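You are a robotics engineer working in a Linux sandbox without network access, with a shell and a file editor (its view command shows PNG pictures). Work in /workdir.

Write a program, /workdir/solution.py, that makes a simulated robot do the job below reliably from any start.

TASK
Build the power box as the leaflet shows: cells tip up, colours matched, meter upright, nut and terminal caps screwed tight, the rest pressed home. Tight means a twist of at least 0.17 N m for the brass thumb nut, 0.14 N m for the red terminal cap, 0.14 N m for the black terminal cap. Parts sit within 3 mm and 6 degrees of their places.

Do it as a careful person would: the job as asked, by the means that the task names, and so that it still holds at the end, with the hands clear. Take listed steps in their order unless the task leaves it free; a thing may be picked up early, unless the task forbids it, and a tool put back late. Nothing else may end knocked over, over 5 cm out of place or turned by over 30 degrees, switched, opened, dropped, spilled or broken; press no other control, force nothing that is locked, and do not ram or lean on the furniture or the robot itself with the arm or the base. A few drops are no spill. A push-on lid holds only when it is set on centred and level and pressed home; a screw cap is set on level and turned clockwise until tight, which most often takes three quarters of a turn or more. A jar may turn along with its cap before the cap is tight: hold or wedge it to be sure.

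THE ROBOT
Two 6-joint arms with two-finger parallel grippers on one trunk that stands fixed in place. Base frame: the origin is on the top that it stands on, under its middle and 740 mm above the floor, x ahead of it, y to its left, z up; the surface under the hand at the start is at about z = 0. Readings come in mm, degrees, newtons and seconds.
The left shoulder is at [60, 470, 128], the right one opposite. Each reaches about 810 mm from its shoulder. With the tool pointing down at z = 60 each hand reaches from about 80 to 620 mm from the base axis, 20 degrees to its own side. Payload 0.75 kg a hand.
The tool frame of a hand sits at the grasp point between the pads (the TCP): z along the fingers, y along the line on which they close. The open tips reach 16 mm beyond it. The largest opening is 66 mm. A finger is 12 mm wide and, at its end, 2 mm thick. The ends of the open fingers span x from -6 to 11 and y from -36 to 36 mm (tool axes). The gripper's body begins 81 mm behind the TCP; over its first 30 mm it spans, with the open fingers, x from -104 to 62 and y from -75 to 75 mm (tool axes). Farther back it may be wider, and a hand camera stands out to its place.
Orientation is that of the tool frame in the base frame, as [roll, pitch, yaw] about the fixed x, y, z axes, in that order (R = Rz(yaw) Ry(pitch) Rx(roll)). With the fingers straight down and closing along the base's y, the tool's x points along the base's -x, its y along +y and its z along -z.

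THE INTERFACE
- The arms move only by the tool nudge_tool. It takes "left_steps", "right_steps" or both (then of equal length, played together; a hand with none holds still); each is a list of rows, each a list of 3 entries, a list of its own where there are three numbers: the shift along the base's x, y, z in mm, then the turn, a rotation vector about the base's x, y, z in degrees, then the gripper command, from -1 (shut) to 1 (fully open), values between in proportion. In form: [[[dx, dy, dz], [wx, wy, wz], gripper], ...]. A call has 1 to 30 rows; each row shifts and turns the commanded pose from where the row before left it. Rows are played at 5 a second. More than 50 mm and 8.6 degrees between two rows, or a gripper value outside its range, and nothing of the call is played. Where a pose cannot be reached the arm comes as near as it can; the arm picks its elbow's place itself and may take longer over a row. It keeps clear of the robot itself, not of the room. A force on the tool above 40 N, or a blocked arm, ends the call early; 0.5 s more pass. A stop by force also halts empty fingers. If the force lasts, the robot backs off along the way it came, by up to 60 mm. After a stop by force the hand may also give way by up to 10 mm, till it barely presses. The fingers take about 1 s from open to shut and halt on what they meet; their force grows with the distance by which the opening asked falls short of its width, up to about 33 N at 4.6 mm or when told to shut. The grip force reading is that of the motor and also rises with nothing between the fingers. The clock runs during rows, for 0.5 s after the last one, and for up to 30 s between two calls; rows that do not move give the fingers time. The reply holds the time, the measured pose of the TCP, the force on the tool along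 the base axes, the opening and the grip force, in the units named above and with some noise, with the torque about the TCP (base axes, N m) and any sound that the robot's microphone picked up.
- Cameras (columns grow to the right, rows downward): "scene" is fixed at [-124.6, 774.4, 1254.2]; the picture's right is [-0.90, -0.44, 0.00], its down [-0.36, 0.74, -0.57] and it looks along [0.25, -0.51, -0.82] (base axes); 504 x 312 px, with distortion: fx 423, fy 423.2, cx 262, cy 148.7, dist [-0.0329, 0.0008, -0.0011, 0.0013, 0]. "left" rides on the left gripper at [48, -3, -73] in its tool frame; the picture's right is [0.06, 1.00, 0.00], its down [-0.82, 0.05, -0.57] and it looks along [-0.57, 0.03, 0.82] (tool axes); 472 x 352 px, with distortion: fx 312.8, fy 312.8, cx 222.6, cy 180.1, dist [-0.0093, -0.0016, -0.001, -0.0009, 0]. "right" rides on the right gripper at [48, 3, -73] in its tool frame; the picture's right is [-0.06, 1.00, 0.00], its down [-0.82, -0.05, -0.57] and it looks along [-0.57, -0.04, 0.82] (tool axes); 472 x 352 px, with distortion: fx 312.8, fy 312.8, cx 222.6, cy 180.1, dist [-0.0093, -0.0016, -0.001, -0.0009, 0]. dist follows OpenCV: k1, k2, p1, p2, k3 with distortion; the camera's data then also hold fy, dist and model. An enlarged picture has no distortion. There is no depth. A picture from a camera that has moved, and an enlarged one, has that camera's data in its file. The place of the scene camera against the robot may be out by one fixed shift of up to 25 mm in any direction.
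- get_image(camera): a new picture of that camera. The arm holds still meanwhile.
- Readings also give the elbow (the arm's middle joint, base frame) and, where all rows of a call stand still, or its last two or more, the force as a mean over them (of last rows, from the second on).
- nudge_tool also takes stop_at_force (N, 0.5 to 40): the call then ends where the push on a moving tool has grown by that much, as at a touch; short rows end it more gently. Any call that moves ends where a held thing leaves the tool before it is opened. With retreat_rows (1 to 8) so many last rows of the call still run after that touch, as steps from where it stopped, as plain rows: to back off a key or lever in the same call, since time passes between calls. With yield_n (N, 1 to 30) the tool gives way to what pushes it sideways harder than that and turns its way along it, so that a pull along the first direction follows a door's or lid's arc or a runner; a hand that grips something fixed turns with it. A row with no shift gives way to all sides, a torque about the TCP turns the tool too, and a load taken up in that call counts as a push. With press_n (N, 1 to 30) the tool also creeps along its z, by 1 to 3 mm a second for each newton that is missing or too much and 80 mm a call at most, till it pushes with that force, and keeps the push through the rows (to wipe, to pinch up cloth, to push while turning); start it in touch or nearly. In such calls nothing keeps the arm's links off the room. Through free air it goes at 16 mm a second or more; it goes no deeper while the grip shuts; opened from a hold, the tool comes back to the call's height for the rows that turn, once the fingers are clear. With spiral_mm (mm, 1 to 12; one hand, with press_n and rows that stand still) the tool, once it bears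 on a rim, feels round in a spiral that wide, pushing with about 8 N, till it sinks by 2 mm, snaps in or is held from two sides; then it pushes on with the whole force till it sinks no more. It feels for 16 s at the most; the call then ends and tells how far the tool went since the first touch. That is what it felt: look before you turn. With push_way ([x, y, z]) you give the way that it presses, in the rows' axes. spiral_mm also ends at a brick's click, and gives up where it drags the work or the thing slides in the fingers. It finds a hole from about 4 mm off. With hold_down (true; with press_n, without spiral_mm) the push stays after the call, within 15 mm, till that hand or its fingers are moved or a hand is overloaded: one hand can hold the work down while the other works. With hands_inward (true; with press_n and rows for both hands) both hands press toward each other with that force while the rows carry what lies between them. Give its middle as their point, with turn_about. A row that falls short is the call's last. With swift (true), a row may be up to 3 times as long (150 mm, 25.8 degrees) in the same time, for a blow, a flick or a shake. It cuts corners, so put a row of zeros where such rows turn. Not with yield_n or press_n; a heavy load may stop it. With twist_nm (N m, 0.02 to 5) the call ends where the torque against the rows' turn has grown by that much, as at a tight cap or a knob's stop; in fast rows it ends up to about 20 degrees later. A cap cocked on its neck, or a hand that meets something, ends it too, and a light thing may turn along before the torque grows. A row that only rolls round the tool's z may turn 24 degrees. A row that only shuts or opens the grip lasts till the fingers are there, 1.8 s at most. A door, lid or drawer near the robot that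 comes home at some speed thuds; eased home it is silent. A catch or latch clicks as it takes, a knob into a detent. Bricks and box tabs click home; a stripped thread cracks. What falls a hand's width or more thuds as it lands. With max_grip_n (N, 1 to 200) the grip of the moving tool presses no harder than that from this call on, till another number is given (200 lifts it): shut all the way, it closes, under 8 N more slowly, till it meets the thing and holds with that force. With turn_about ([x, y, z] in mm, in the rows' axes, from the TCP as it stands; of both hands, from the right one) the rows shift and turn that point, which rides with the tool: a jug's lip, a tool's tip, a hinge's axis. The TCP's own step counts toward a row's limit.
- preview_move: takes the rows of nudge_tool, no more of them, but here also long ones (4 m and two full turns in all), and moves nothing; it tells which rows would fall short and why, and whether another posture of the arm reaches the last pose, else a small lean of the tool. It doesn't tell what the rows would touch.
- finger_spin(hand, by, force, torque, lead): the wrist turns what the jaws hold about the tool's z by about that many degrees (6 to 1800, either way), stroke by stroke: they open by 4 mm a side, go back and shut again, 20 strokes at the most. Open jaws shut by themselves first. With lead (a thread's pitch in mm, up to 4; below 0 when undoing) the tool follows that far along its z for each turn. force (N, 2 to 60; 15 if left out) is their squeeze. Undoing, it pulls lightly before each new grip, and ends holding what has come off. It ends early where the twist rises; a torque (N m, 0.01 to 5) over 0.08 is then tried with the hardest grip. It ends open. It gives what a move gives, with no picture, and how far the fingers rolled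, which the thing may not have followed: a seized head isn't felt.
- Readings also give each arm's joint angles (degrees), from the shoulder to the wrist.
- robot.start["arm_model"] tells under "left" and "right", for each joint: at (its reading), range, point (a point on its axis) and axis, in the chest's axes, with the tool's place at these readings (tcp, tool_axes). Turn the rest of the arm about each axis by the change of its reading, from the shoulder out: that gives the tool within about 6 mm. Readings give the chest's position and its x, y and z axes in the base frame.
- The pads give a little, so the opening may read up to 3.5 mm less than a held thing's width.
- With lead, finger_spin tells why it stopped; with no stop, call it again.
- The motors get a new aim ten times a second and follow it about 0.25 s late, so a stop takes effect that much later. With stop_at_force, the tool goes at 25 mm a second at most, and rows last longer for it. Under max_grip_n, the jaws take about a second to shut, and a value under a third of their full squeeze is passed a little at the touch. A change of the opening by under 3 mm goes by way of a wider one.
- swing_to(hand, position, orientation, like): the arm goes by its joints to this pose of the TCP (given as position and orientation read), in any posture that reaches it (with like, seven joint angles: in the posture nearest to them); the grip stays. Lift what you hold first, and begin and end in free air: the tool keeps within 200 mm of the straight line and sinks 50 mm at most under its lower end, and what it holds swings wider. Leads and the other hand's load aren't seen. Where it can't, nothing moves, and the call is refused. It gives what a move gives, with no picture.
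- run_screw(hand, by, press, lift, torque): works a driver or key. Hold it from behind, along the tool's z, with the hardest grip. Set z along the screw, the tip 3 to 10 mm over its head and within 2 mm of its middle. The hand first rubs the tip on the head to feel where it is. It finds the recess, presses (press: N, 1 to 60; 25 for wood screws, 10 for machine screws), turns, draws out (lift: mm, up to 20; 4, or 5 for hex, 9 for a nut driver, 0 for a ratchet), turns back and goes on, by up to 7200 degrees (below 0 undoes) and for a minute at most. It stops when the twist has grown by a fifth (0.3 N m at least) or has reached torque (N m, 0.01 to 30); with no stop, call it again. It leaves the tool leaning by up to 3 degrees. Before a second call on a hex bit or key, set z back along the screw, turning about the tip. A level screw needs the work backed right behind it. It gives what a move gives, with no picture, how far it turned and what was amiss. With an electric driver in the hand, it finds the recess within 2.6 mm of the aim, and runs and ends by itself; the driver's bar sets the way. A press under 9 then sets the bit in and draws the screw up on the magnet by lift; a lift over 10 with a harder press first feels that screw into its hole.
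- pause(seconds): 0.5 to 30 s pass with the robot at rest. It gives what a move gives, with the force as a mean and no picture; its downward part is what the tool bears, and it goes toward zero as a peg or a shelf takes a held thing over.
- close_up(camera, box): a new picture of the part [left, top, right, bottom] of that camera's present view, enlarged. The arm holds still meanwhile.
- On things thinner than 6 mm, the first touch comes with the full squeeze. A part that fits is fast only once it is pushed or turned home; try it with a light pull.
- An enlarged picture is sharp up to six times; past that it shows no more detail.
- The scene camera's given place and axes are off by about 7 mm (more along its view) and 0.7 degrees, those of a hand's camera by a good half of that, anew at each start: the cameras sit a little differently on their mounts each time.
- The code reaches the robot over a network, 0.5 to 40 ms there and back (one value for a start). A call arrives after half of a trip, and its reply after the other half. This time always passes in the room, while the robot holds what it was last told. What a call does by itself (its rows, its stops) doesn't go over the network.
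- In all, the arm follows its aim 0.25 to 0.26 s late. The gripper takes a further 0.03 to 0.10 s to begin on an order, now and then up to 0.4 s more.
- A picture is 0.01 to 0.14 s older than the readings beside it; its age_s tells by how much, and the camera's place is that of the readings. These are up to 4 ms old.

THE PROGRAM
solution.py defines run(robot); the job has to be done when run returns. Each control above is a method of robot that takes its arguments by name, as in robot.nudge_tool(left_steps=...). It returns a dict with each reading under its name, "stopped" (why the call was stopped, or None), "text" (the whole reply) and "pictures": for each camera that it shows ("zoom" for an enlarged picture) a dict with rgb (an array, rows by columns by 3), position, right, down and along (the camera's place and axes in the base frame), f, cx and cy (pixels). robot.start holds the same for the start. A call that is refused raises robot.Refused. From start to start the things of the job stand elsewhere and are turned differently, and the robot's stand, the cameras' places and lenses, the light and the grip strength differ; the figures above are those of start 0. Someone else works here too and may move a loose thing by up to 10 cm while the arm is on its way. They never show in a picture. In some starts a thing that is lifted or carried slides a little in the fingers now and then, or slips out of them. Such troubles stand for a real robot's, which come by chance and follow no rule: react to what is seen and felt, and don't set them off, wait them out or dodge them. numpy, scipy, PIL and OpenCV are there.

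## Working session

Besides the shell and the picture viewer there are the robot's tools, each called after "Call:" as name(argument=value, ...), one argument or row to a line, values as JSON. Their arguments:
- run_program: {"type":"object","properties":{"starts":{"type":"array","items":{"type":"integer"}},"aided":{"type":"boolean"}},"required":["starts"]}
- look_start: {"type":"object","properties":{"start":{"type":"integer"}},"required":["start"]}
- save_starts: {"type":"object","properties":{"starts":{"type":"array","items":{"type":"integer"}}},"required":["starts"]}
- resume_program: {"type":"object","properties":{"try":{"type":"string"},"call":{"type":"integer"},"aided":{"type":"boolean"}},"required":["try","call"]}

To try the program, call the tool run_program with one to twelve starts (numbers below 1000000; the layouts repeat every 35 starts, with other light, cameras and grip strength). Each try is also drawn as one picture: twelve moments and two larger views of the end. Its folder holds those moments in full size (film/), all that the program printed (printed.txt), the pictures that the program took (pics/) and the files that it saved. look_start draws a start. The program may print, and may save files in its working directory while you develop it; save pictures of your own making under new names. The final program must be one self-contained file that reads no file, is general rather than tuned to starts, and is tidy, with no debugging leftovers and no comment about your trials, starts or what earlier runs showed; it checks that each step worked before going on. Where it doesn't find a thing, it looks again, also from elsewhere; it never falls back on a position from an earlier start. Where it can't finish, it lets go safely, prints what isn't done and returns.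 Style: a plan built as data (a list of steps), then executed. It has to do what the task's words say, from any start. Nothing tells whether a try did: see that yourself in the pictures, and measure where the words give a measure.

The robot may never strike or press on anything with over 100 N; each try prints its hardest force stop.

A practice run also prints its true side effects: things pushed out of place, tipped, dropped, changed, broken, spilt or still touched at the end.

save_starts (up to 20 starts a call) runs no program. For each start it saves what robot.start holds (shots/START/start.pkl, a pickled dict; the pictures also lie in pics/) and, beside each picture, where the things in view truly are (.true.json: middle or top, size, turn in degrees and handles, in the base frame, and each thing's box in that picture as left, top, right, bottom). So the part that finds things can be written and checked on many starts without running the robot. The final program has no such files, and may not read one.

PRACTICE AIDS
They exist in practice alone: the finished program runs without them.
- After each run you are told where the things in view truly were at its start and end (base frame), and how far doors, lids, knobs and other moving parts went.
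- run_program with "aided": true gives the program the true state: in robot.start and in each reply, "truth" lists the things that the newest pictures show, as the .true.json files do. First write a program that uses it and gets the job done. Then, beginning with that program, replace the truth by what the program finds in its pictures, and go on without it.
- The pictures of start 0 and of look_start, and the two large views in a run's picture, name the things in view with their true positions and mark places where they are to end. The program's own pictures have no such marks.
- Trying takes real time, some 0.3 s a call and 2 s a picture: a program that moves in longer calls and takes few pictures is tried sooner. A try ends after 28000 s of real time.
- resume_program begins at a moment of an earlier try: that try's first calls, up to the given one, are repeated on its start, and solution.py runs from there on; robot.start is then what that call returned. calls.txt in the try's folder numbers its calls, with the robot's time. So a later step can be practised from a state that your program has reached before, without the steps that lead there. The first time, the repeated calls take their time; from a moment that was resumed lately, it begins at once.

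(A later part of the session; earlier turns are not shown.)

```bash
cd /workdir && cat src/d_vision.py
```

```text
# ---------------------------------------------------------------- pictures and model fitting

PIXEL_ORIGIN = 0.5
TONE_AXES = np.array([[1 / 3, 1 / 3, 1 / 3], [1.0, -1.0, 0.0], [0.45, 0.45, -0.9]], np.float32)
PAINTS = [BLUE, RED, YELLOW, ORANGE, GREEN, BLACK, OLIVE, WHITE, CARD, WOOD]
UNSEEN = len(PAINTS)


def tone(rgb):
    """Log brightness and two colour differences, the latter nearly free of shadows."""
    return np.log(np.asarray(rgb, np.float32) + 12) @ TONE_AXES.T


def paint(rgb):
    """Sorts white balanced colours by paint, as places in PAINTS."""
    light, red, warm = np.moveaxis(tone(rgb), -1, 0)
    rules = [warm < -0.1, (red > 0.36) & (warm < 1.08 * red), (warm > 0.6) & (warm > 2.3 * red) & (red > 0), red > 0.4,
             (red < -0.13) & (warm > 0.5 * red + 0.08), (light < 3.65) | (light + 2 * warm < 4.6) & (warm < 0.3),
             (warm - 4 * red > 0.2) & (red < 0.03) & (warm > 0.18), warm < 0.17, (red < 0.125) | (warm < 0.26), light > 0]
    return np.select(rules, range(len(PAINTS)), UNSEEN).astype(np.uint8)


class View:
    """One picture without distortion, its camera's pose, and a mask of what the fingers hide."""

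    def __init__(self, picture, camera=None):
        self.rgb, self.f = np.ascontiguousarray(picture["rgb"]), picture["f"]
        self.centre = np.array([picture["cx"], picture["cy"]]) - PIXEL_ORIGIN
        self.size = np.array(self.rgb.shape[1::-1])
        u, _, v = np.linalg.svd(np.column_stack([picture[k] for k in ("right", "down", "along")]))
        self.read = pose(u @ v, picture["position"])
        self.camera = self.read if camera is None else camera
        self.hidden = np.zeros(self.rgb.shape[:2], np.uint8)
        self.smooth = cv2.GaussianBlur(self.rgb.astype(np.float32), (0, 0), 0.8)
        self.tones = {}

    def tone(self, blur):
        if blur not in self.tones:
            self.tones[blur] = tone(cv2.GaussianBlur(self.rgb.astype(np.float32), (0, 0), blur))
        return self.tones[blur]

    def placed(self, camera, masked=True):
        """The same picture with its camera's pose given in another frame."""
        other = copy.copy(self)
        other.camera, other.hidden = camera, self.hidden * masked
        return other

    def project(self, points):
        local = apply(inv(self.camera), points)
        return local[..., :2] / np.maximum(local[..., 2:], 1.0) * self.f + self.centre

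    def rays(self, pixels):
        flat = (np.asarray(pixels, float) - self.centre) / self.f
        return np.concatenate([flat, np.ones_like(flat[..., :1])], -1) @ self.camera[:3, :3].T

    def on_level(self, pixels, z):
        """Where the pixels' rays meet the level plane at height z."""
        rays, eye = self.rays(pixels), self.camera[:3, 3]
        return eye + rays * ((z - eye[2]) / np.minimum(rays[..., 2:], -1e-3))

    def shows(self, pixels, border=3):
        u, v = np.clip(np.round(pixels), 0, self.size - 1).astype(int).T
        return np.all((pixels > border) & (pixels < self.size - 1 - border), axis=-1) & (self.hidden[v, u] == 0)

    def scale(self, point):
        """Pixels for each mm at a point."""
        return self.f / max(apply(inv(self.camera), point)[2], 20.0)


def square(centre, half, stride=1.0):
    steps = np.arange(-half, half + 1) * stride
    return np.dstack(np.meshgrid(steps, steps)) + centre


def sample(image, pixels):
    return cv2.remap(image, pixels.astype(np.float32), None, cv2.INTER_LINEAR, borderMode=cv2.BORDER_REPLICATE)


def render(bodies, eye, rays):
    """Depth, shaded colour and body number along each ray; bodies are (shape, pose) pairs."""
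    depth, colour, owner = np.full(len(rays), np.inf), np.full((len(rays), 3), np.nan), np.full(len(rays), -1)
    ways = unit(rays)
    for number, (shape, T) in enumerate(bodies):
        middle = apply(T, shape.middle) - eye
        some = np.flatnonzero(middle @ middle - (ways @ middle) ** 2 < shape.radius ** 2)
        if len(some):
            t, prism, flat = shape.cast(apply(inv(T), eye), rays[some] @ T[:3, :3])
            first = t < depth[some]
            light = np.where(flat[first], 0.65 + 0.35 * abs(T[2, 2]), 0.9 - 0.25 * abs(T[2, 2]))
            some = some[first]
            depth[some], colour[some], owner[some] = t[first], shape.colours[prism[first]] * light[:, None], number
    return depth, colour, owner


def outline_of(view, shape, T, others=(), ground=WOOD, pitch=7.0):
    """The edges of a body that the view should show, about pitch pixels apart."""
    if shape is Jaws:
        return Outline(view, *Jaws(view.opening).rims(), T)
    eye, bodies = view.camera[:3, 3], [(shape, T), *others]
    spacing = 1.5 ** round(math.log(max(pitch / view.scale(apply(T, shape.middle)), 0.7), 1.5))
    outside, points, ways = shape.edges(apply(inv(T), eye), spacing)
    rays = apply(T, outside) - eye
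    across = np.cross(unit(rays), ways @ T[:3, :3].T)
    keep = view.shows(view.project(rays + eye)) & (norm(across) > 0.2)
    keep[keep] = (1 - render(bodies, eye, rays[keep])[0]) * norm(rays[keep]) < 0.3
    points, ways, rays, across = points[keep], ways[keep], rays[keep], unit(across[keep])
    far = norm(rays)
    aside = across * np.maximum(0.1, 0.6 * far / view.f)[:, None]
    depth, colour, _ = render(bodies, eye, np.concatenate([rays - aside, rays + aside]))
    if ground is not None:
        colour[np.isinf(depth)] = ground
    step = np.diff(tone(colour).reshape(2, len(rays), 3), axis=0)[0]
    solid = (depth.reshape(2, len(rays)) - 1) * far < 1 + 6 * norm(aside)
    keep = solid.any(0) & ~((norm(step) < 0.05) & solid.all(0))
    return Outline(view, points[keep], ways[keep], step[keep], T)


class Outline:
    """Edge points of one body in one view, with the change of tone that is expected across each."""

    def __init__(self, view, points, ways, step, T):
        keep = view.shows(view.project(apply(T, points)))
        self.view, self.points, self.ways, step = view, points[keep], ways[keep], step[keep]
        self.signed, coloured = norm(step) > 0.2, norm(step[:, 1:]) > 0.35
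        self.stress = np.where(coloured[:, None], [0.5, 1, 1], 1).astype(np.float32)[:, None]
        self.step = np.where(self.signed[:, None], unit(step * self.stress[:, 0]), 0.0).astype(np.float32)
        self.weight = np.where(self.signed, np.where(coloured, 1.5, 1.0), np.where(np.isnan(step[:, 0]), 1.0, 0.3))

    def pixels(self, T):
        """Pixel and unit normal of each point."""
        at = self.view.project(apply(T, self.points))
        along = unit(self.view.project(apply(T, self.points + 0.1 * self.ways)) - at)
        return at, np.column_stack([-along[:, 1], along[:, 0]])

    def strength(self, slope, blur):
        """How well slopes of tone (points by places by 3) look like these edges, as a step of tone."""
        slope = slope * self.stress
        size = norm(slope) + 1e-6
        along = np.maximum(np.sum(slope * self.step[:, None], -1), 0)
        return np.where(self.signed[:, None], along * np.minimum(1.5 * along / size, 1), size) * 2.5 * math.hypot(blur, 1.2)

    def seek(self, T, reach):
        """Up to three edges near each point: their offsets along its normal and their worth from 0 to 1."""
        at, normal = self.pixels(T)
        offsets = np.arange(-reach - 2, reach + 3.0)
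        grid = at[:, None] + normal[:, None] * offsets[:, None]
        side = normal[:, None, ::-1] * [1.6, -1.6]
        smooth = self.view.smooth
        rgb = (sample(smooth, grid) + sample(smooth, grid + side) + sample(smooth, grid - side)) / 3
        level = cv2.blur(rgb, (9, 1), borderType=cv2.BORDER_REPLICATE) + 12
        change = (rgb[:, 2:] - rgb[:, :-2]) / 2
        strength = self.strength(change / level[:, 1:-1] @ TONE_AXES.T, 0.8)
        steep = norm(change @ TONE_AXES.T)
        left, mid, right = steep[:, :-2], steep[:, 1:-1], steep[:, 2:]
        worth = np.where((mid >= left) & (mid > right), strength[:, 1:-1] ** 2, 0)
        worth = worth / (worth + 0.22 ** 2)
        place = offsets[2:-2] + 0.5 * (right - left) / np.maximum(2 * mid - left - right, 1e-6)
        best = np.argsort(-worth, axis=1)[:, :3]
        return at, normal, np.take_along_axis(place, best, 1), np.take_along_axis(worth, best, 1)

    def slide(self, T, reach):
        """The shift in the picture, up to reach pixels, under which the edges fit best, and how well."""
        at, normal = self.pixels(T)
        stride = max(1.5, reach / 14)
        blur = 1.2 if stride < 2.5 else 2.5
        steps = np.arange(-reach, reach + 0.1, stride)
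        shifts = np.stack(np.meshgrid(steps, steps), -1).reshape(-1, 2)
        grid, image = at[:, None] + shifts, self.view.tone(blur)
        slope = (sample(image, grid + normal[:, None]) - sample(image, grid - normal[:, None])) / 2
        worth = self.strength(slope, blur) ** 2
        score = self.weight @ (worth / (worth + 0.4 ** 2)) / self.weight.sum()
        best = np.argmax(score * (1 - 0.1 * (norm(shifts) / reach) ** 2))
        return shifts[best], score[best]


Fit = namedtuple("Fit", "T score count information")


def spread(shifts, turns, axes=np.eye(3)):
    """Information on a pose whose shifts and turns along the given axes are known that well."""
    frame = np.kron(np.eye(2), axes[:3, :3])
    return frame @ np.diag(np.concatenate([np.ones(3) * shifts, np.ones(3) * turns]) ** -2.0) @ frame.T


def moved(T, pivot, change):
    """The pose after a shift and a turn (six numbers) about a point of its body."""
    return shift(*change[:3]) @ about(rot(change[3:]), apply(T, pivot)) @ T


def change_between(A, B, pivot):
    return np.concatenate([apply(B, pivot) - apply(A, pivot), gap(A, B)[1]])


def edge_slopes(view, points, normals, pivot):
    """Pixels that each edge point moves along its normal for each mm and degree that its body moves."""
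    R = view.camera[:3, :3]
    local = (points - view.camera[:3, 3]) @ R
    depth = local[:, 2:]
    push = np.column_stack([normals, -np.sum(normals * local[:, :2], 1) / depth[:, 0]]) * (view.f / depth) @ R.T
    return np.column_stack([push, np.radians(np.cross(points - pivot, push))])


def fit(views, shape, guess, prior, others=(), reaches=(10, 5, 3), ground=WOOD, start=None, pitch=7.0):
    """The pose near a guess at which the shape's edges lie on edges of the pictures."""
    T, score, count, seen = (guess if start is None else start), 0.0, 0, np.zeros((6, 6))
    for reach in reaches:
        outlines = [o for o in (outline_of(v, shape, T, others, ground, pitch) for v in views) if len(o.points) > 5]
        if not outlines:
            return Fit(T, 0.0, 0, np.zeros((6, 6)))
        sought = [o.seek(T, reach) for o in outlines]
        weights = np.concatenate([o.weight for o in outlines])
        worth = np.concatenate([s[3] for s in sought])
        count = len(weights)
        for width in np.maximum(reach * np.array([0.6, 0.45, 0.3, 0.2]), 0.8):
            misses = np.concatenate([place - np.sum((o.view.project(apply(T, o.points)) - at) * normal, 1)[:, None]
                                     for o, (at, normal, place, _) in zip(outlines, sought)])
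            J = np.concatenate([edge_slopes(o.view, apply(T, o.points), s[1], apply(T, shape.middle))
                                for o, s in zip(outlines, sought)])
            share = worth * np.exp(-0.5 * np.minimum((misses / width) ** 2, 60))
            share *= (weights / (share.sum(1) + 0.25))[:, None] / (width ** 2 * max(1.0, count / 150))
            seen = J.T @ (J * share.sum(1)[:, None])
            pull = J.T @ np.sum(share * misses, 1) + prior @ change_between(T, guess, shape.middle)
            T = moved(T, shape.middle, np.linalg.solve(seen + prior, pull))
        score = weights @ np.max(worth * np.exp(-0.5 * np.minimum((misses / 1.3) ** 2, 60)), 1) / weights.sum()
    return Fit(T, score, count, seen)


def slid(view, shape, T, reach, others=(), ground=WOOD):
    """The pose moved across the view, by up to reach mm, to where its edges fit best, and how well."""
    middle = apply(T, shape.middle)
    scale = view.scale(middle)
    outline = outline_of(view, shape, T, others, ground, max(8.0, shape.radius * scale / 10))
    if len(outline.points) < 8:
        return T, 0.0
    pixels, score = outline.slide(T, max(3.0, reach * scale))
    return shift(*(view.camera[:3, :2] @ pixels / scale)) @ T, score


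def grain(view, blur):
    """The direction of the edge at each pixel, as a doubled angle. It depends little on the light."""
    du, dv = (cv2.Sobel(view.tone(1.2), -1, *order) for order in ((1, 0), (0, 1)))
    field = np.dstack([np.sum(du * du - dv * dv, -1), 2 * np.sum(du * dv, -1)])
    return cv2.GaussianBlur(field * ((view.hidden == 0) / (np.sum(du * du + dv * dv, -1) + 0.03))[..., None], (0, 0), blur)


class Portrait:
    """What a picture shows of a body, pinned to its surface, so that the body can be followed into later pictures."""

    def __init__(self, view, shape, T, others):
        middle, eye = apply(T, shape.middle), view.camera[:3, 3]
        pixels = square(view.project(middle), 45, shape.radius * view.scale(middle) / 42)
        rays = view.rays(pixels)
        depth, _, owner = render([(shape, T), *others], eye, rays.reshape(-1, 3))
        away, nearest = ndimage.distance_transform_edt(owner.reshape(rays.shape[:2]) != 0, return_indices=True)
        depth = depth.reshape(away.shape)[tuple(nearest)]
        keep = (away < 1.5) & np.isfinite(depth) & view.shows(pixels.reshape(-1, 2)).reshape(away.shape)
        self.view, self.pixels, self.scale = view, pixels[keep], view.scale(middle)
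        self.points = apply(inv(T), eye + rays[keep] * depth[keep, None])

    def likeness(self, view, guess, blur, every=1):
        """A function that tells for an array of poses how well, from -1 to 1, the view shows the body there."""
        some = np.flatnonzero(view.shows(view.project(apply(guess, self.points))))[::every]
        if len(some) < 20:
            return lambda poses: np.zeros(len(poses))
        points, then = self.points[some], sample(grain(self.view, blur * self.scale), self.pixels[None, some]).ravel()
        field = grain(view, blur * view.scale(apply(guess, points.mean(0))))

        def score(poses):
            now = sample(field, view.project(points @ poses[:, :3, :3].swapaxes(1, 2) + poses[:, None, :3, 3]))
            return unit(now.reshape(len(poses), -1)) @ unit(then)
        return score


def climb(score, start, steps):
    """Goes uphill from a start by ever smaller steps along the axes and between them; gives the top and its height."""
    ways = np.array([way for way in itertools.product((0, 1, -1), repeat=len(start)) if np.abs(way).sum() < 3]) * steps
    size = 1.0
    while size > 0.1:
        heights = score(start + ways * size)
        start, size = start + ways[heights.argmax()] * size, size if heights.argmax() else size / 2
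    return start, heights.max()


def trace(portraits, view, guess, grip):
    """The pose to which a body has slid or swivelled about the y axis of a grip, and its likeness there."""
    def poses(changes):
        T = np.tile(np.eye(4), (len(changes), 1, 1))
        T[:, :3, :3], T[:, :3, 3] = Rotation.from_rotvec(changes[:, 3:], degrees=True).as_matrix(), changes[:, :3]
        return grip @ T @ inv(grip) @ guess

    def judge(blur, every):
        scores = [portrait.likeness(view, guess, blur, every) for portrait in portraits]

        def merit(changes):
            sizes = (changes / usual) ** 2
            return (np.mean([score(poses(changes)) for score in scores], 0)
                    - 0.025 * np.log1p(sizes).sum(1) - 0.002 * sizes[:, 1::2].sum(1))
        return merit

    usual, coarse, fine = np.array([2, 1, 1, 1.5, 4, 3]), judge(0.5, 3), judge(0.25, 2)
    grid = np.array(list(itertools.product(range(-9, 10), [0], (-4, 0, 4), [0], range(-40, 41, 4), [0])), float)
    change, likeness = max((climb(fine, start, usual / 3) for start in (np.zeros(6), grid[coarse(grid).argmax()])),
                           key=lambda top: top[1])
    return poses(change[None])[0], likeness
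```

```bash
cd /workdir && cat src/e_arm.py src/f_calib.py
```

```text
# ---------------------------------------------------------------- one arm with its gripper and camera

ROW_SHIFT, ROW_TURN = 46.0, 8.2
PARKED = np.array([0.0, -12, 95, -15, 90, 90])           # the left arm out of the way, its camera facing the work
LAG = np.array([0.14, 0.22, 0.37, 0.17, 0.17, 0.17])     # a moving joint without load stops this short of its aim
STICK = np.array([0.18, 0.15, 0.2, 0.22, 0.3, 0.27])     # a joint at rest needs its aim this much farther away
SCATTER = np.array([0.1, 0.12, 0.14, 0.12, 0.15, 0.17])  # and lands this far from where it should
STIFFNESS = np.array([43, 200, 227, 78, 37, 10.4])       # N m for each radian that a joint is off its aim


class Failed(Exception):
    """A step did not work this time."""


class Lost(Failed):
    """A thing is no longer where it was known to be."""

    def __init__(self, thing, how):
        super().__init__(f"the {thing.kind.name} {how}")
        self.thing = thing


class Arm:
    """Poses are true ones: errors holds what corrects the joint readings, the tool and the camera's mount."""

    def __init__(self, robot, hand, heard):
        self.robot, self.hand, self.side = robot, hand, 1 if hand == "left" else -1
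        self.errors, self.gains, self.grip = np.zeros(18), np.ones(3), WIDEST
        self.held, self.hold, self.bite, self.heard = None, None, 0.0, heard
        self.home, self.parked, self.wall = PARKED * [self.side, 1, 1, self.side, 1, self.side], False, 100.0
        self.note(robot.start)
        self.aim, self.axis = self.q.copy(), self.order(self.q)[:3, 2]
        self.lens = View(robot.start["pictures"][hand])
        self.given_mount = inv(fk(hand, self.q)) @ self.lens.read
        self.lens.q, self.lens.opening = self.q, WIDEST
        self.adopt(self.lens)

    def note(self, reply):
        reading = {key[len(self.hand) + 1:]: value for key, value in reply.items() if key.startswith(self.hand + "_")}
        self.reply, self.opening = reply, reading["opening"]
        self.force, self.torque = np.array(reading["force"]), np.array(reading["torque"])
        self.stopped = reply.get("stopped") or "out of reach" * ("hand out of reach" in reply.get("text", ""))
        self.q = np.delete(reading["joint angles"], 2) * SENSE[self.hand]
        self.refine(pose(Rotation.from_euler("xyz", reading["orientation"], degrees=True).as_matrix(), reading["position"]))

    def refine(self, read_tool):
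        q = ik(self.hand, read_tool)
        if np.abs(q - self.q).max() < 6:
            self.q = q

    def tool_at(self, q, errors=None):
        errors = self.errors if errors is None else errors
        return fk(self.hand, q + errors[:6]) @ nudge(errors[6:12])

    def mount(self, errors=None):
        return nudge((self.errors if errors is None else errors)[12:]) @ self.given_mount

    def joints_for(self, T):
        return ik(self.hand, T @ inv(nudge(self.errors[6:12]))) - self.errors[:6]

    def outward(self, point):
        """The axis about which the tool leans away from the shoulder."""
        return np.cross(unit((point - SHOULDER[self.hand]) * [1, 1, 0]), EZ)

    def leeway(self, q):
        """Degrees that are left to the nearest end of a joint's range, or till the upper arm backs into a wall."""
        backing = self.side * UPPER_ARM * np.sin(np.radians(q[..., :2])).prod(-1)
        return np.minimum(np.minimum(q - JOINT_LOW, JOINT_HIGH - q).min(-1), (self.wall - backing - 46) / 4)

    @property
    def tool(self):
        return self.tool_at(self.q)

    @property
    def load(self):
        """Shape and pose in the tool frame of what the hand holds."""
        return self.held and (self.held.shape, self.hold)

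    @property
    def command(self):
        return float(np.clip(self.grip / WIDEST * 2 - 1, -1, 1))

    def sag(self, q):
        """How far the arm's weight turns each joint from what it is told."""
        elbow, wrist, tool = links(self.hand, q)
        elbow, wrist, hand = (np.array([elbow, wrist, wrist + 80 * tool[:3, 2]]) - SHOULDER[self.hand]) @ rz(q[0])[:, 0]
        return np.array([0, (4 * hand + 3 * elbow + wrist) / 2550, (hand - elbow) / 800, 0, (hand - wrist) / 800, 0])

    def lag(self, q):
        """How far short of its aim friction stops each joint; at the shoulder it grows with the load."""
        return LAG + 0.55 * self.sag(q) * np.eye(6)[1]

    def bearing(self):
        """The force with which the tool bears down, after a move downward."""
        lever = links(self.hand, self.q)[1] - SHOULDER[self.hand]
        return -(np.cross(lever, self.force) + self.torque) @ rz(self.q[0])[:, 1] / norm(lever[:2]) - 3.2

    def order(self, aim):
        """The pose to ask for so that the joints aim at these angles."""
        return fk(self.hand, aim - self.sag(aim))

    def listen(self, reply):
        for line in reply["text"].splitlines():
            self.heard += re.findall("snap|pop|thud|crack", line) if line.startswith("heard: ") else []
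        return reply

    def call(self, control, **arguments):
        self.note(self.listen(getattr(self.robot, control)(**arguments)))
        if self.stopped:
            self.aim = self.q + self.sag(self.q) * bool(self.reply["stopped"])
            self.axis = self.order(self.aim)[:3, 2]
        TRACE(self, control, arguments)  #DBG
        if self.held and (self.opening < self.bite - 5 or "left the tool" in self.stopped):
            self.held.T = self.tool @ self.hold
            thing, self.held = self.held, None
            raise Lost(thing, "slipped out of the fingers")

    def send(self, aims=(), rest=0, **limits):
        """Plays joint aims as rows and tells whether they all ran."""
        rows, command = [], self.command
        for aim in aims:
            step, turn = gap(self.order(self.aim), self.order(aim))
            count = int(max(norm(step) / 49.5, norm(turn) / 8.5)) + 1
            rows += [[(step / count).tolist(), (turn / count).tolist(), command]] * count
            self.aim, self.axis = np.array(aim), rot(turn) @ self.axis
        rows += [[[0, 0, 0], [0, 0, 0], command]] * rest
        for first in range(0, len(rows), 30):
            self.call("nudge_tool", **{self.hand + "_steps": rows[first:first + 30]}, **limits)
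            if self.stopped:
                return False
        return True

    def anchor(self, before):
        """After a move in free air, the joints' friction tells where their aims must lie."""
        went, lag, lead = self.q - before, self.lag(self.q), self.aim - self.q
        likely = np.where(np.abs(went) > 0.2, lag * np.sign(went), np.clip(lead, -lag - STICK, lag + STICK))
        self.aim = self.q + likely + 0.65 * np.clip(lead - likely, -1.2, 1.2)
        self.axis = unit(6 * self.axis + self.order(self.aim)[:3, 2])

    def timetable(self, stations, pace=1.0):
        """One joint aim for each row on the way through the stations, easing off and in."""
        dense = np.vstack([self.q] + [np.linspace(a, b, int(np.abs(b - a).max() / 3) + 2)[1:]
                                      for a, b in zip([self.q, *stations], stations)])
        tools = [fk(self.hand, q) for q in dense]
        rows = np.cumsum([0] + [max(norm(step) / ROW_SHIFT, norm(turn) / ROW_TURN, 1e-6) / pace
                                for step, turn in map(gap, tools, tools[1:])])
        count = int(rows[-1] + 2.05) if rows[-1] > 0.4 else 1
        speeds = np.minimum.reduce([np.ones(count), 0.6 + np.arange(count), 0.35 + 0.65 * np.arange(count)[::-1]])
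        marks = np.cumsum(speeds) / speeds.sum() * rows[-1]
        return np.column_stack([np.interp(marks, rows, column) for column in dense.T])

    def follow(self, stations, pace=1.0, rest=0):
        """Goes through joint positions in free air."""
        aims = self.timetable(stations, pace)
        before = aims[-3].copy() if len(aims) > 2 else self.q
        aims += [self.lag(q) for q in aims] * np.clip(np.diff(aims, axis=0, prepend=[self.q]) / 0.15, -1, 1)
        if not self.send(aims, rest):
            raise Failed(f"the {self.hand} arm was stopped: {self.stopped}")
        self.anchor(before)

    def line(self, T, start=None):
        """Joint positions along the straight way to a tool pose."""
        start = self.tool if start is None else start
        count = int(norm(T[:3, 3] - start[:3, 3]) / 15) + 1
        return [self.joints_for(blend(start, T, (i + 1) / count)) for i in range(count)]

    def miss(self, q, T, point):
        """Shift and turn from the tool at q to the pose T, for a point of the tool; and their slopes by joint."""
        here = self.tool_at(q)
        slopes = [change_between(here, self.tool_at(q + 0.01 * way), point) * 100 for way in np.eye(6)]
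        return change_between(here, T, point), np.column_stack(slopes)

    def settle(self, T, across=0.8, up=1.5, turn=1.2, point=(0, 0, 0), sinking=False, tries=8):
        """Servos onto a pose, each time with the joints that promise most. Sinking leaves height to the shoulder."""
        allowed = np.array([across, across, up, turn, turn, turn])
        joints = (0, 2, 3, 4, 5) if sinking else range(6)
        for _ in range(tries):
            miss, slopes = self.miss(self.q, T, point)
            if sinking:
                along = slopes[:, 1] / slopes[2, 1]
                miss, slopes = miss - along * miss[2], slopes - np.outer(along * [1, 1, 0, 1, 1, 1], slopes[2])
            LOG("   settle", miss)  #DBG
            miss, slopes = miss / allowed, slopes / allowed[:, None]
            if norm(miss[:2]) < 1 and np.abs(miss).max() < 1:
                return True
            choices = []
            for some in (list(c) for count in range(1, 7) for c in itertools.combinations(joints, count)):
                step = np.zeros(6)
                step[some] = np.linalg.lstsq(slopes[:, some], miss, rcond=None)[0]
                step = np.sign(step) * np.clip(np.abs(step), STICK, 6)
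                choices.append((norm(miss - slopes @ step) ** 2 + np.sum((slopes * SCATTER)[:, some] ** 2), step))
            step, before = min(choices, key=lambda choice: choice[0])[1], self.q
            ahead = np.maximum(np.abs(step) + self.lag(before), (self.aim - before) * np.sign(step) + 0.1)
            if not self.send([before + np.sign(step) * ahead]):
                raise Failed(f"the {self.hand} arm was stopped: {self.stopped}")
            self.anchor(before)
        return False

    def strain(self, q, force, point):
        """How far the aims must lie beyond q for a point of the tool to exert a force."""
        slopes = self.miss(q, np.eye(4), point)[1][:3]
        strain = np.degrees(np.degrees(force @ slopes) / 1000 / STIFFNESS)
        return strain + np.clip(strain, -self.lag(q), self.lag(q))

    def push(self, force, point, T=None, rows=2):
        """Presses down with a point of the tool, where it is or on the way to a pose."""
        q = self.q if T is None else self.joints_for(T)
        return self.send(np.linspace(self.aim, q + self.strain(q, -EZ * force, point), rows + 1)[1:])

    def roll(self, degrees, pace=23.0, **limits):
        """Turns the last joint alone, clockwise as the hand looks, and tells whether it got all the way."""
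        count = int(abs(degrees) / pace) + 1
        self.aim = self.aim + np.eye(6)[5] * degrees
        row = [[0, 0, 0], (self.axis * degrees / count).tolist(), self.command]
        self.call("nudge_tool", **{self.hand + "_steps": [row] * count}, **limits)
        return not self.stopped

    def sink(self, distance):
        """Lowers the tool by the shoulder alone, so that no other joint breaks loose; tells whether it met nothing."""
        level, rate = self.tool[2, 3] - distance, self.miss(self.q, self.tool, np.zeros(3))[1][2, 1]
        for extra in (0, 1, 3):
            way = np.eye(6)[1] * ((self.lag(self.q)[1] - extra / rate) * np.sign(distance) - distance / rate)
            self.send(np.linspace(self.q, self.q + way, int(abs(distance) / 5) + 3)[1:])
            left = self.tool[2, 3] - level
            LOG("   sink", distance, "left", left, "bearing", self.bearing())  #DBG
            if left * np.sign(distance) < 1.2 or self.bearing() > 3.5:
                return left < 1.2
            distance = left
        return False

    def release(self, slack):
        self.held = None
        self.open(min(self.opening + 1 + slack, WIDEST))

    def open(self, width):
        self.grip = width
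        self.send(rest=1)

    def look(self, point=None, span=None):
        """A picture of the whole view, or of span mm around a point."""
        size = self.lens.size
        half, centre = size / 2, size / 2
        if point is not None:
            self.lens.camera = self.tool @ self.mount()
            half = half * np.clip(span * self.lens.scale(point) / size[1], 1 / 6, 1)
            centre = np.clip(self.lens.project(point), half, size - half)
        frame = np.round(np.concatenate([centre - half, centre + half])).astype(int).tolist()
        view = View(self.listen(self.robot.close_up(camera=self.hand, box=frame))["pictures"]["zoom"])
        self.refine(view.read @ inv(self.given_mount))
        view.arm, view.q, view.opening = self, self.q, self.opening
        KEEP(self, view)  #DBG
        return self.adopt(view)

    def adopt(self, view):
        """Gives one of this arm's pictures its true camera pose and its finger mask."""
        view.camera, view.hidden = self.mount(), np.zeros_like(view.hidden)
        for hull in Jaws(view.opening).hulls():
            outline = cv2.convexHull(np.round(view.project(hull)).astype(np.int32))
            cv2.fillConvexPoly(view.hidden, outline, 1)
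            cv2.polylines(view.hidden, [outline], True, 1, int(5 + view.f / 150))
        view.camera = self.tool_at(view.q) @ self.mount()
        return view

    def gazes(self, point, distances, slants):
        """Joint positions, high over the table, at which the camera looks at a point; and the camera's poses."""
        mount, tools = self.mount(), []
        for turn, slant, roll in itertools.product(range(-75, 76, 25), slants, range(-90, 91, 45)):
            R = rz(heading(point - SHOULDER[self.hand]) + turn) @ ry(35 - slant) @ DOWN
            R = rot(R @ mount[:3, 2] * roll) @ R
            tools += [pose(R, point - R @ (mount[:3, 2] * distance + mount[:3, 3])) for distance in distances]
        tools = np.array(tools)
        q = self.joints_for(tools)
        x, y, z = np.moveaxis(tools[:, :3, :3] @ np.vstack([BODY_CORNERS, TIP_CORNERS]).T + tools[:, :3, 3:], 1, 0)
        free = (z > np.where(x > 430, 290, 190)) & (np.hypot(x, y) > 120) & (np.abs(y) < 540) & (x > 0) & (x < 540)
        safe = free.all(1) & (self.leeway(q) > 3) & (trunk_room(tools) > 25) & (q[:, 1] > -18) & (tools[:, 2, 2] < -0.5)
        return q[safe], tools[safe] @ mount


# ---------------------------------------------------------------- calibration of the arms from their own pictures

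ERROR_SIZES = np.array([1.2, 0.8, 1.0, 4.0, 2.0, 4.0, 0.7, 0.6, 0.8, 0.15, 0.15, 0.15, 4.0, 4.0, 4.0, 0.5, 0.5, 0.5])


def whitener(information, floor):
    """The matrix that turns a miss of a pose into standard deviations, with at least the floor's uncertainty."""
    covariance = np.linalg.inv(information + 1e-6 * np.eye(6)) + np.linalg.inv(floor)
    return np.linalg.cholesky(np.linalg.inv(covariance)).T


def calibrate_mount(arm, views):
    """Finds where the camera sits from where it sees the fingers."""
    views = [view.placed(arm.given_mount, masked=False) for view in views]
    starts = [np.eye(4)] + [slid(view, Jaws, np.eye(4), 11)[0] for view in views[:3]]
    best = max((fit(views, Jaws, np.eye(4), spread(5, 0.5), reaches=(16, 10, 5, 3), start=T) for T in starts),
               key=lambda found: found.score)
    arm.errors[12:] = change_between(np.eye(4), inv(best.T), Jaws.middle)
    arm.mount_seen = arm.errors[12:].copy(), whitener(best.information, spread(0.1, 0.15))
    LOG("mount", arm.hand, best.score, arm.errors[12:])  #DBG
    return best.score > 0.35


def calibrate_joints(arms, sightings, base):
    """Adjusts the arms' errors till all sightings agree on one base that stands level; returns its pose."""
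    def misses(x):
        errors = dict(zip(arms, x[:36].reshape(2, 18)))
        T = pose(rz(x[38]), (x[36], x[37], 0))
        rows = [errors[arm] / ERROR_SIZES for arm in arms] + [(x[36:] - first[36:]) / 100]
        rows += [arm.mount_seen[1] @ (errors[arm][12:] - arm.mount_seen[0]) for arm in arms]
        for arm, q, seen, white in sightings:
            camera = arm.tool_at(q, errors[arm]) @ arm.mount(errors[arm])
            miss = white @ change_between(seen, inv(camera) @ T, BASE.middle)
            rows.append(miss / (1 + miss @ miss / 25) ** 0.25)
        return np.concatenate(rows)

    first = np.concatenate([*(arm.errors for arm in arms), base[:2, 3], [heading(base[:, 0])]])
    result = least_squares(misses, first, max_nfev=12, xtol=1e-4)
    for arm, errors in zip(arms, result.x[:36].reshape(2, 18)):
        arm.errors = errors
    DBG["calib"] = norm(result.fun[51:].reshape(-1, 6))  #DBG
    return pose(rz(result.x[38]), (*result.x[36:38], 0))


def sight_base(view, base, rough):
    """The base's pose in the camera's frame with its certainty, or None."""
    arm = view.arm
    arm.adopt(view)
    starts = [slid(view, BASE, about(rz(turn), base[:3, 3]) @ base, 60 if rough else 8)
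              for turn in ((-10, -5, 0, 5, 10) if rough else (0,))]
    start = max(starts, key=lambda found: found[1])[0]
    found = fit([view], BASE, start, spread(20, 4), reaches=(14, 10, 7, 5, 3) if rough else (7, 4, 3))
    LOG("sight", arm.hand, view.number, found.score, found.count)  #DBG
    if found.score < 0.42 or found.count < 150:
        return None
    frame = np.kron(np.eye(2), view.camera[:3, :3])
    return arm, view.q, inv(view.camera) @ found.T, whitener(frame.T @ found.information @ frame, spread(0.5, 0.1))
```

```bash
cd /workdir && cat src/g_kinds.py src/h_bench.py src/i_route.py
```

```text
# ---------------------------------------------------------------- how the parts can be held and laid down

Grip = namedtuple("Grip", "axis width point cost")
Grasps = namedtuple("Grasps", "poses widths costs")

ROUND = 15
UPRIGHT, OVERTURNED, ON_FACE, ON_BACK, ON_LEFT, ON_RIGHT = np.eye(3), ry(180), ry(90), ry(-90), rx(90), rx(-90)


class Kind:
    """A sort of part. Patches of the colours in marks give it away, and it looks the same after a turn by period.
    It may be found upright or as in falls, also raised to its perches."""

    def __init__(self, name, shape, marks, period=360, grips=(), falls=(), perches=()):
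        self.name, self.shape, self.marks, self.period, self.grips = name, shape, marks, period, grips
        self.rests, self.perches = [UPRIGHT, *falls], perches
        self.stands = [R for R in self.rests if R is not OVERTURNED and not (R is UPRIGHT and shape is CHARGER)]
        self.round = shape.prisms[0].round
        self.dial = self.round and period > ROUND

    def resting(self, R, x, y, floor=0.0):
        """The pose with the part's middle over a place and its lowest point on the floor."""
        middle = R @ self.shape.middle
        return pose(R, (x - middle[0], y - middle[1], floor - (self.shape.corners @ R[2]).min()))

    def grasps(self):
        """Tool poses in the part's frame, in families whose members differ by the part's symmetry."""
        poses, widths, costs = [], [], []
        for grip in self.grips:
            first = -EZ if abs(grip.axis[2]) < 0.5 else EX
            turns = range(0, self.period, 15) if self.round else (0,)
            sides = (1,) if self.round or (self.period < 360 and abs(grip.axis[2]) < 0.5) else (1, -1)
            for turn, side, lean, (bite, extra) in itertools.product(turns, sides, (-4, 4, *range(0, 360, 9)),
                                                                     ((5, 0), (2, 3), (-0.5, 7))):
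                y, z = grip.axis * side, rot(grip.axis * lean) @ first
                poses.append(pose(rz(turn)) @ pose(np.column_stack([np.cross(y, z), y, z]), grip.point) @ shift(-PAD[0], 0, bite - TIP))
                widths.append(grip.width)
                costs.append(grip.cost + extra)
        spins = np.array([pose(rz(a)) for a in range(0, 360, self.period)])
        return Grasps(spins @ np.array(poses)[:, None], np.array(widths), np.array(costs))


def across(axis, width, *heights, cost=0.0):
    """Grips on the part's axis at some heights, the best first."""
    return [Grip(axis, width, EZ * z, cost + rank) for rank, z in enumerate(heights)]


NEUTRAL = (BLACK, WHITE)
KINDS = {kind.name: kind for kind in (
    Kind("base", BASE, []),
    Kind("tray", TRAY, [(CARD,)]),
    Kind("hood", HOOD, [(OLIVE,)], 360, across(EX, 12, 127)),
    Kind("cell", CELL, [(GREEN, OLIVE)], ROUND, across(EY, 18, 51, 56, 60), falls=[ON_FACE]),
    Kind("plate", PLATE, [(ORANGE,)], 180, across(EY, 60, 6.5), perches=[10]),
    Kind("nut", NUT, [(YELLOW,)], ROUND, across(EY, 25, 10.5), falls=[ON_FACE, OVERTURNED]),
    Kind("wider nut", WIDER_NUT, [(YELLOW,)], ROUND),
    *[Kind(f"{name} fuse", fuse_shape(colour), [(colour,)], 180,
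           across(EX, 9, 23, 27) + across(EY, 29, 23, 27, cost=1) + across(EZ, 33, 16.5, cost=5),
           falls=[ON_FACE, ON_LEFT, OVERTURNED]) for name, (_, colour) in FUSE_PLACES.items()],
    Kind("relay", RELAY, [NEUTRAL, (BLACK,)], 90, across(EY, 25, 24, 29), falls=[ON_FACE, OVERTURNED]),
    Kind("charger", CHARGER, [(GREEN, OLIVE), NEUTRAL], 180,
         [Grip(EX, 16, np.array([0, y, 42]), abs(y) / 10) for y in (0, -14, 14)]
         + [Grip(EZ, 55, np.array([0, y, 27.5]), abs(y) / 10) for y in (0, -14, 14)],
         falls=[ON_FACE, ON_LEFT, OVERTURNED]),
    Kind("knob", KNOB, [(ORANGE,)], ROUND, across(EY, 22, 10.5), falls=[ON_FACE]),
    Kind("outlet", OUTLET, [(BLUE,)], 180, across(EY, 36, 21), falls=[ON_FACE, OVERTURNED]),
    Kind("meter", METER, [NEUTRAL], 360, across(EY, 36, 21), falls=[ON_FACE, OVERTURNED]),
    Kind("red cap", cap_shape(RED), [(RED,)], ROUND, across(EY, 24, 10), falls=[ON_FACE]),
    Kind("black cap", cap_shape(BLACK), [NEUTRAL, (BLACK,)], ROUND, across(EY, 24, 10), falls=[ON_FACE]))}


class Thing:
    """One part. Once it is built in, its pose is relative to what carries it. Plain means that its pose is beyond doubt."""

    def __init__(self, kind, T, score=1.0):
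        self.kind, self.shape, self.own, self.carrier, self.score, self.plain = kind, kind.shape, T, None, score, False

    @property
    def T(self):
        return self.own if self.carrier is None else self.carrier.T @ self.own

    @T.setter
    def T(self, T):
        if self.carrier is None:
            self.own = T
        else:
            self.carrier.T = T @ inv(self.own)

    @property
    def middle(self):
        return apply(self.T, self.shape.middle)


# ---------------------------------------------------------------- what stands on the table, and moving among it

ROBOT_BODY = np.concatenate([
    Shape(disc(0, 0, 104, 0, 30), disc(0, 0, 80, 30, 70), disc(-10, 0, 60, 70, 250), disc(-40, 0, 70, 250, 500)).cloud[::3],
    *[Shape(disc(x, y, 200, 0, 20), disc(x, y, 130, 20, 150)).cloud[::2] for x, y, _ in SHOULDER.values()]])


class Bench:
    def __init__(self, arms):
        self.arms, self.things = arms, []
        self.clutter, self.doubtful = np.zeros((0, 3)), np.zeros((0, 3))
        self.low, self.high = np.array([-120.0, -570.0]), np.array([700.0, 700.0])

    def named(self, name):
        return [thing for thing in self.things if thing.kind.name == name]

    def standing(self, *without):
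        return [t for t in self.things if t not in without and all(t is not arm.held for arm in self.arms)]

    def bodies(self, *without):
        return [(thing.shape, thing.T) for thing in self.standing(*without)]

    def cloud(self, *without):
        clouds = [apply(T, shape.cloud) for shape, T in self.bodies(*without)]
        return np.concatenate([ROBOT_BODY, self.clutter, *clouds]).astype(np.float32)

    def clear_around(self, thing, margin):
        """Forgets the unknown clutter next to a part, which is most likely the part itself."""
        level = self.clutter * [1, 1, 0] + thing.middle * EZ
        self.clutter = self.clutter[thing.shape.distance(apply(inv(thing.T), level)) > margin]

    def elbow_room(self, thing):
        return norm(self.cloud(thing) - thing.middle - 15 * EZ).min()

    def floors(self, view, pixel):
        """The heights at which a part that shows at a pixel may rest, the likeliest first."""
        eye, ray, place = view.camera[:3, 3], view.rays([pixel]), view.on_level(pixel, 20)
        large = [(shape, T) for shape, T in self.bodies() if shape.radius > 45 and shape is not TRAY]
        top = eye[2] + render(large, eye, ray)[0][0] * ray[0, 2]
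        for tray in self.named("tray"):
            edge, holder = TRAY.distance(apply(inv(tray.T), [[*place[:2], tray.T[2, 3] + z] for z in (2.5, 16)]))
            if edge < 0:
                return [5] if holder > 4 else [5, 20]
        return [0] if top < 0 else [0, 20, 35] if top < 40 else [0, top]

    def uneven(self, place):
        return any(shape.distance(apply(inv(T), [place]))[0] < 35 for shape, T in self.bodies() if shape in (TRAY, BASE))

    def indoors(self, points):
        """How far points keep from the walls."""
        return np.minimum(points[..., :2] - self.low, self.high - points[..., :2]).min(-1)

    def room(self, cloud, tool, opening, load=None):
        """The least distance, up to 30 mm, between the gripper with its load (shape, hold) and the cloud."""
        lowest = lowest_point(tool, load)
        near = cloud[(cloud[:, 2] > lowest - 30) & (np.abs(cloud[:, 0] - tool[0, 3]) < 240)
                     & (np.abs(cloud[:, 1] - tool[1, 3]) < 240)]
        local = apply(inv(tool), near)
        room = gripper_distance(local, opening).min(initial=30.0)
        if load:
            local = apply(inv(load[1]), local)
            room = load[0].distance(local[norm(local - load[0].middle) < load[0].radius + 30]).min(initial=room)
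        return room

    def arm_room(self, cloud, arm, q):
        elbow, wrist, _ = links(arm.hand, q)
        tool, high = arm.tool_at(q), cloud[cloud[:, 2] > wrist[2] - 75]
        along = np.clip((high - wrist) @ unit(elbow - wrist), 0, FOREARM)
        forearm = norm(high - wrist - np.outer(along, unit(elbow - wrist))).min(initial=99.0) - 45
        walls, floor = self.indoors(apply(tool, BODY_CORNERS)).min(), lowest_point(tool, arm.load) + 5
        return min(self.room(cloud, tool, max(arm.opening, arm.grip), arm.load), forearm, walls, floor, trunk_room(tool))

    def travel(self, arm, goal, rest=0, first=()):
        """Takes the arm to a joint position, over whatever stands in the way."""
        for other in self.arms:
            if other is not arm and not other.parked and goal is not arm.home:
                self.travel(other, other.home)
        cloud, start = self.cloud(), first[-1] if len(first) else arm.q
        ends = [(arm.tool_at(q), self.arm_room(cloud, arm, q)) for q in (arm.q, goal)]
        choices = []
        for swerve, level in itertools.product((0, 20, 40), (0, 70, 100, 130, 160, 190, 230, 290)):
            up, down = [start, *raised(arm, start, level)], [goal, *raised(arm, goal, level)]
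            detour = [(up[-1] + down[-1]) / 2 + np.eye(6)[0] * swerve * arm.side] if swerve else []
            stations = [*first, *up[1:], *detour, *down[::-1]]
            aims = np.vstack([arm.q, arm.timetable(stations), goal])
            slack = np.inf
            for q in np.vstack([(aims[:-2] + aims[1:-1] + aims[2:]) / 3, (aims[:-2] + aims[1:-1]) / 2]):
                tool = arm.tool_at(q)
                need = min(18, *(room - 4 + 0.3 * norm(tool[:2, 3] - T[:2, 3]) for T, room in ends))
                slack = min(slack, self.arm_room(cloud, arm, q) - need)
                if slack < -14:
                    break
            choices.append((slack - swerve / 10, stations))
            if slack >= 0:
                break
        slack, stations = max(choices, key=lambda choice: choice[0])
        LOG("  travel", arm.hand, goal, "level", level, swerve, "slack", slack)  #DBG
        if slack < -14:
            raise Failed(f"no free way for the {arm.hand} arm")
        arm.parked = False
        arm.follow(stations, 0.6 if arm.held else 1.0, rest)
        arm.parked = goal is arm.home

    def hover(self, arm, tool, least):
        """The nearest pose, at least so far from a tool pose, that is well clear of everything:
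        over it with a load, and else behind it."""
        cloud, way = self.cloud(), EZ if arm.held else -tool[:3, 2]
        poses = [shift(*(way * distance)) @ tool for distance in np.arange(least, least + 130, 10)]
        poses = poses[:1] + [T for T in poses[1:] if arm.leeway(arm.joints_for(T)) > -4]
        return max(poses, key=lambda T: min(self.room(cloud, T, max(arm.opening * bool(arm.held), arm.grip), arm.load), 10))


def lowest_point(tool, load=None):
    points = [TIP_CORNERS, BODY_CORNERS] + ([apply(load[1], load[0].corners)] if load else [])
    return (np.concatenate(points) @ tool[2, :3]).min() + tool[2, 3]


def raised(arm, q, level):
    """Joint positions that lift the tool from q till its lowest point is at a level, leaning it if need be."""
    tool, stations = arm.tool_at(q), []
    height = level - lowest_point(tool, arm.load)
    outward = arm.outward(tool[:3, 3])
    leans = np.array([about(rot(outward * lean), tool[:3, 3]) @ tool for lean in sorted(range(-30, 60, 3), key=abs)])
    for up in np.linspace(0, height, int(height / 45) + 2)[1:] if height > 3 else ():
        options = arm.joints_for(shift(z=up) @ leans)
        stations += list(options[(arm.leeway(options) > -4) & (np.abs(options - q).max(1) < 90)][:1])
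    return stations


# ---------------------------------------------------------------- choosing hands, grasps and places to change grip

Leg = namedtuple("Leg", "cost arm pick width target release last", defaults=[None] * 6)

LEG_COST = 25.0


class Stop:
    """A pose of a part, with the cost of each grasp of it for each arm. Care tells how much accuracy counts there."""

    def __init__(self, bench, thing, T, care, opening, toll=0.0):
        self.bench, self.thing, self.T, self.opening = bench, thing, T, opening
        self.grasps, self.checked = thing.kind.grasps, set()
        up = self.grasps.poses[..., :3, :].swapaxes(-1, -2) @ T[2, :3]
        height = up[..., 3] + T[2, 3] - min(apply(T, thing.shape.corners)[:, 2].min(), 0)
        tips, body = (height + (up[..., :3] @ corners.T).min(-1) for corners in (TIP_CORNERS, BODY_CORNERS))
        tips -= np.abs(up[..., 1]) * (self.grasps.widths[:, None] + opening) / 2
        some = (np.abs(up[..., 1]) < 0.55) & (up[..., 2] < -0.42) & (tips > 0.3) & (body > 8)
        tools = T @ self.grasps.poses[some]
        lean, slant = (np.degrees(np.arccos(np.clip(-tools[:, 2, :3] @ way, -1, 1))) for way in (EZ, SIGHT))
        walls = bench.indoors(tools[:, None, :3, 3] + BODY_CORNERS @ tools[:, :3, :3].swapaxes(1, 2)).min(1)
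        trunk = trunk_room(tools)
        toll = (toll + care * (lean ** 2 / 300 + np.maximum(slant - 50, 0) ** 2 / 150) + 30 * tools[:, 2, 1] ** 2
                + np.maximum(25 - trunk, 0) ** 2 / 15)
        self.costs = np.full((2, *some.shape), np.inf, np.float32)
        for costs, arm in zip(self.costs, bench.arms):
            q = arm.joints_for(tools)
            left = np.minimum(arm.leeway(q), arm.leeway(arm.joints_for(shift(z=45) @ tools)) + 2)
            stretch = 1 / np.sin(np.radians(np.clip(q[:, 2] - ELBOW_BEND, 1, 90))) - 1
            cost = (toll + 7 * care * stretch + np.maximum(10 - left, 0) ** 2 / 25 + np.maximum(35 - q[:, 4], 0) / 5
                    + np.abs(q[:, 5]) / 60)
            costs[some] = np.where((left > 0) & (walls > 10) & (trunk > -4), cost, np.inf)
        self.best = self.costs.min(-1)

    def check(self, family, cloud):
        """Adds the cost of tight room to a family of grasps; tells whether that was still to do."""
        if family in self.checked:
            return False
        self.checked.add(family)
        opening = min(self.grasps.widths[family] + self.opening, WIDEST)
        for spin in np.flatnonzero(np.isfinite(self.costs[:, family]).any(0)):
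            room = self.bench.room(cloud, self.T @ self.grasps.poses[family, spin], opening)
            self.costs[:, family, spin] += 30 / (1 + room) if room > 0 else 30 - 25 * room if room > -3 else np.inf
        self.best[:, family] = self.costs[:, family].min(-1)
        return True

    def grasp(self, hand, family):
        return self.grasps.poses[family, self.costs[hand, family].argmin()]


def free_places(bench, thing):
    """Some well spread places on the table with room around them."""
    grid = np.stack(np.meshgrid(np.arange(100, 480, 15.0), np.arange(-400, 401, 15.0)), -1).reshape(-1, 2)
    room = cKDTree(np.vstack([bench.cloud(thing), bench.doubtful])[:, :2]).query(grid)[0] - norm(thing.shape.high[:2])
    wishes = [thing.middle[:2], (190, 0), *[(x, y * side) for side in (1, -1)
                                            for x, y in ((150, 90), (300, 130), (170, 220), (360, 330))]]
    best = {np.argmax(np.minimum(room, 65) - norm(grid - wish) / 4 - 1000 * (room < 15)) for wish in wishes}
    return [(grid[i], room[i]) for i in best if room[i] >= 15]


def places_aside(bench, thing, crowded):
    """A few poses to which a thing could be moved to make room around a crowded one, the best first."""
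    block = Shape(box(0, 0, *2 * thing.shape.high[:2], 0, thing.shape.high[2]))

    def room(T, points):
        return block.distance(apply(inv(T), points * [1, 1, 0] + thing.middle * EZ))

    others = np.vstack([bench.cloud(thing), bench.doubtful[room(thing.T, bench.doubtful) > 35]])
    others, freed = others[room(thing.T, others) < 240], apply(crowded.T, crowded.shape.cloud)
    choices = []
    for way, turn in itertools.product(square(0, 8, 18).reshape(-1, 2), (0, -15, 15)):
        T = shift(*way) @ about(rz(turn), thing.middle) @ thing.T
        T[2, 3] -= apply(T, thing.shape.corners)[:, 2].min()
        free, gained = min(room(T, others).min(), 25), min(room(T, freed).min(), 70)
        if free > 8 and gained > room(thing.T, freed).min() + 12:
            choices.append((gained + free - norm(way) / 10 - abs(turn) / 10, T))
    return [T for _, T in sorted(choices, key=lambda choice: -choice[0])[:40:5]]


def next_leg(bench, thing, goal, shunned=(), without=()):
    """The first carry of the cheapest way to a goal pose. Shunned are the arms and tool poses of picks that failed."""
    kind, cloud = thing.kind, bench.cloud(thing, *without)

    def search(stops, most):
        stops = [start, end, *stops]
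        while True:
            table = np.array([stop.best for stop in stops]).reshape(len(stops), -1)
            carry = LEG_COST + np.tile(kind.grasps.costs, 2) + np.repeat([3.0 * arm.parked for arm in bench.arms],
                                                                        len(kind.grasps.costs))
            cost, routes = np.where(np.arange(len(stops)) == 0, 0.0, np.inf), [[] for _ in stops]
            for _ in range(most):
                lifted = cost[:, None] + table
                laid = lifted.min(0) + carry + table
                sources, ways = lifted.argmin(0), laid.argmin(1)
                routes = [routes[sources[way]] + [(sources[way], way, to)] if laid[to, way] < cost[to] else routes[to]
                          for to, way in enumerate(ways)]
                cost = np.minimum(cost, laid.min(1))
            route = [(stops[a], *divmod(way, len(kind.grasps.costs)), stops[b]) for a, way, b in routes[1]]
            if not any([stop.check(family, cloud) for a, _, family, b in route for stop in (a, b)]):
                return cost[1], route

    start, end = Stop(bench, thing, thing.T, 1, 10), Stop(bench, thing, goal, 3, 3)
    for arm, tool in shunned:
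        alike = np.einsum("...ij,ij", (thing.T @ kind.grasps.poses)[..., :3, :3], tool[:3, :3]) > 2.8
        start.costs[bench.arms.index(arm)] += 12 * alike
        start.best = start.costs.min(-1)
    cost, route = search([], 1)
    if cost > 2 * LEG_COST + 25:
        stops = []
        for (place, room), R in itertools.product(free_places(bench, thing), kind.stands):
            toll = 60 / room + 20 * (kind.round and R is not UPRIGHT)
            for yaw in range(0, kind.period if R is UPRIGHT else 360, 30):
                stops.append(Stop(bench, thing, kind.resting(rz(yaw) @ R, *place), 1, 12, toll))
        cost, route = search(stops, 4)
    LOG("route", kind.name, "%.0f" % cost, [(HANDS[h], PS(a.T @ a.grasp(h, f)), PS(b.T @ b.grasp(h, f))) for a, h, f, b in route])  #DBG
    DBG["route"] = cost, route  #DBG
    if not route:
        return Leg(np.inf)
    _, hand, family, target = route[0]
    return Leg(cost, bench.arms[hand], start.grasp(hand, family), kind.grasps.widths[family], target.T,
               target.grasp(hand, family), target is end)
```

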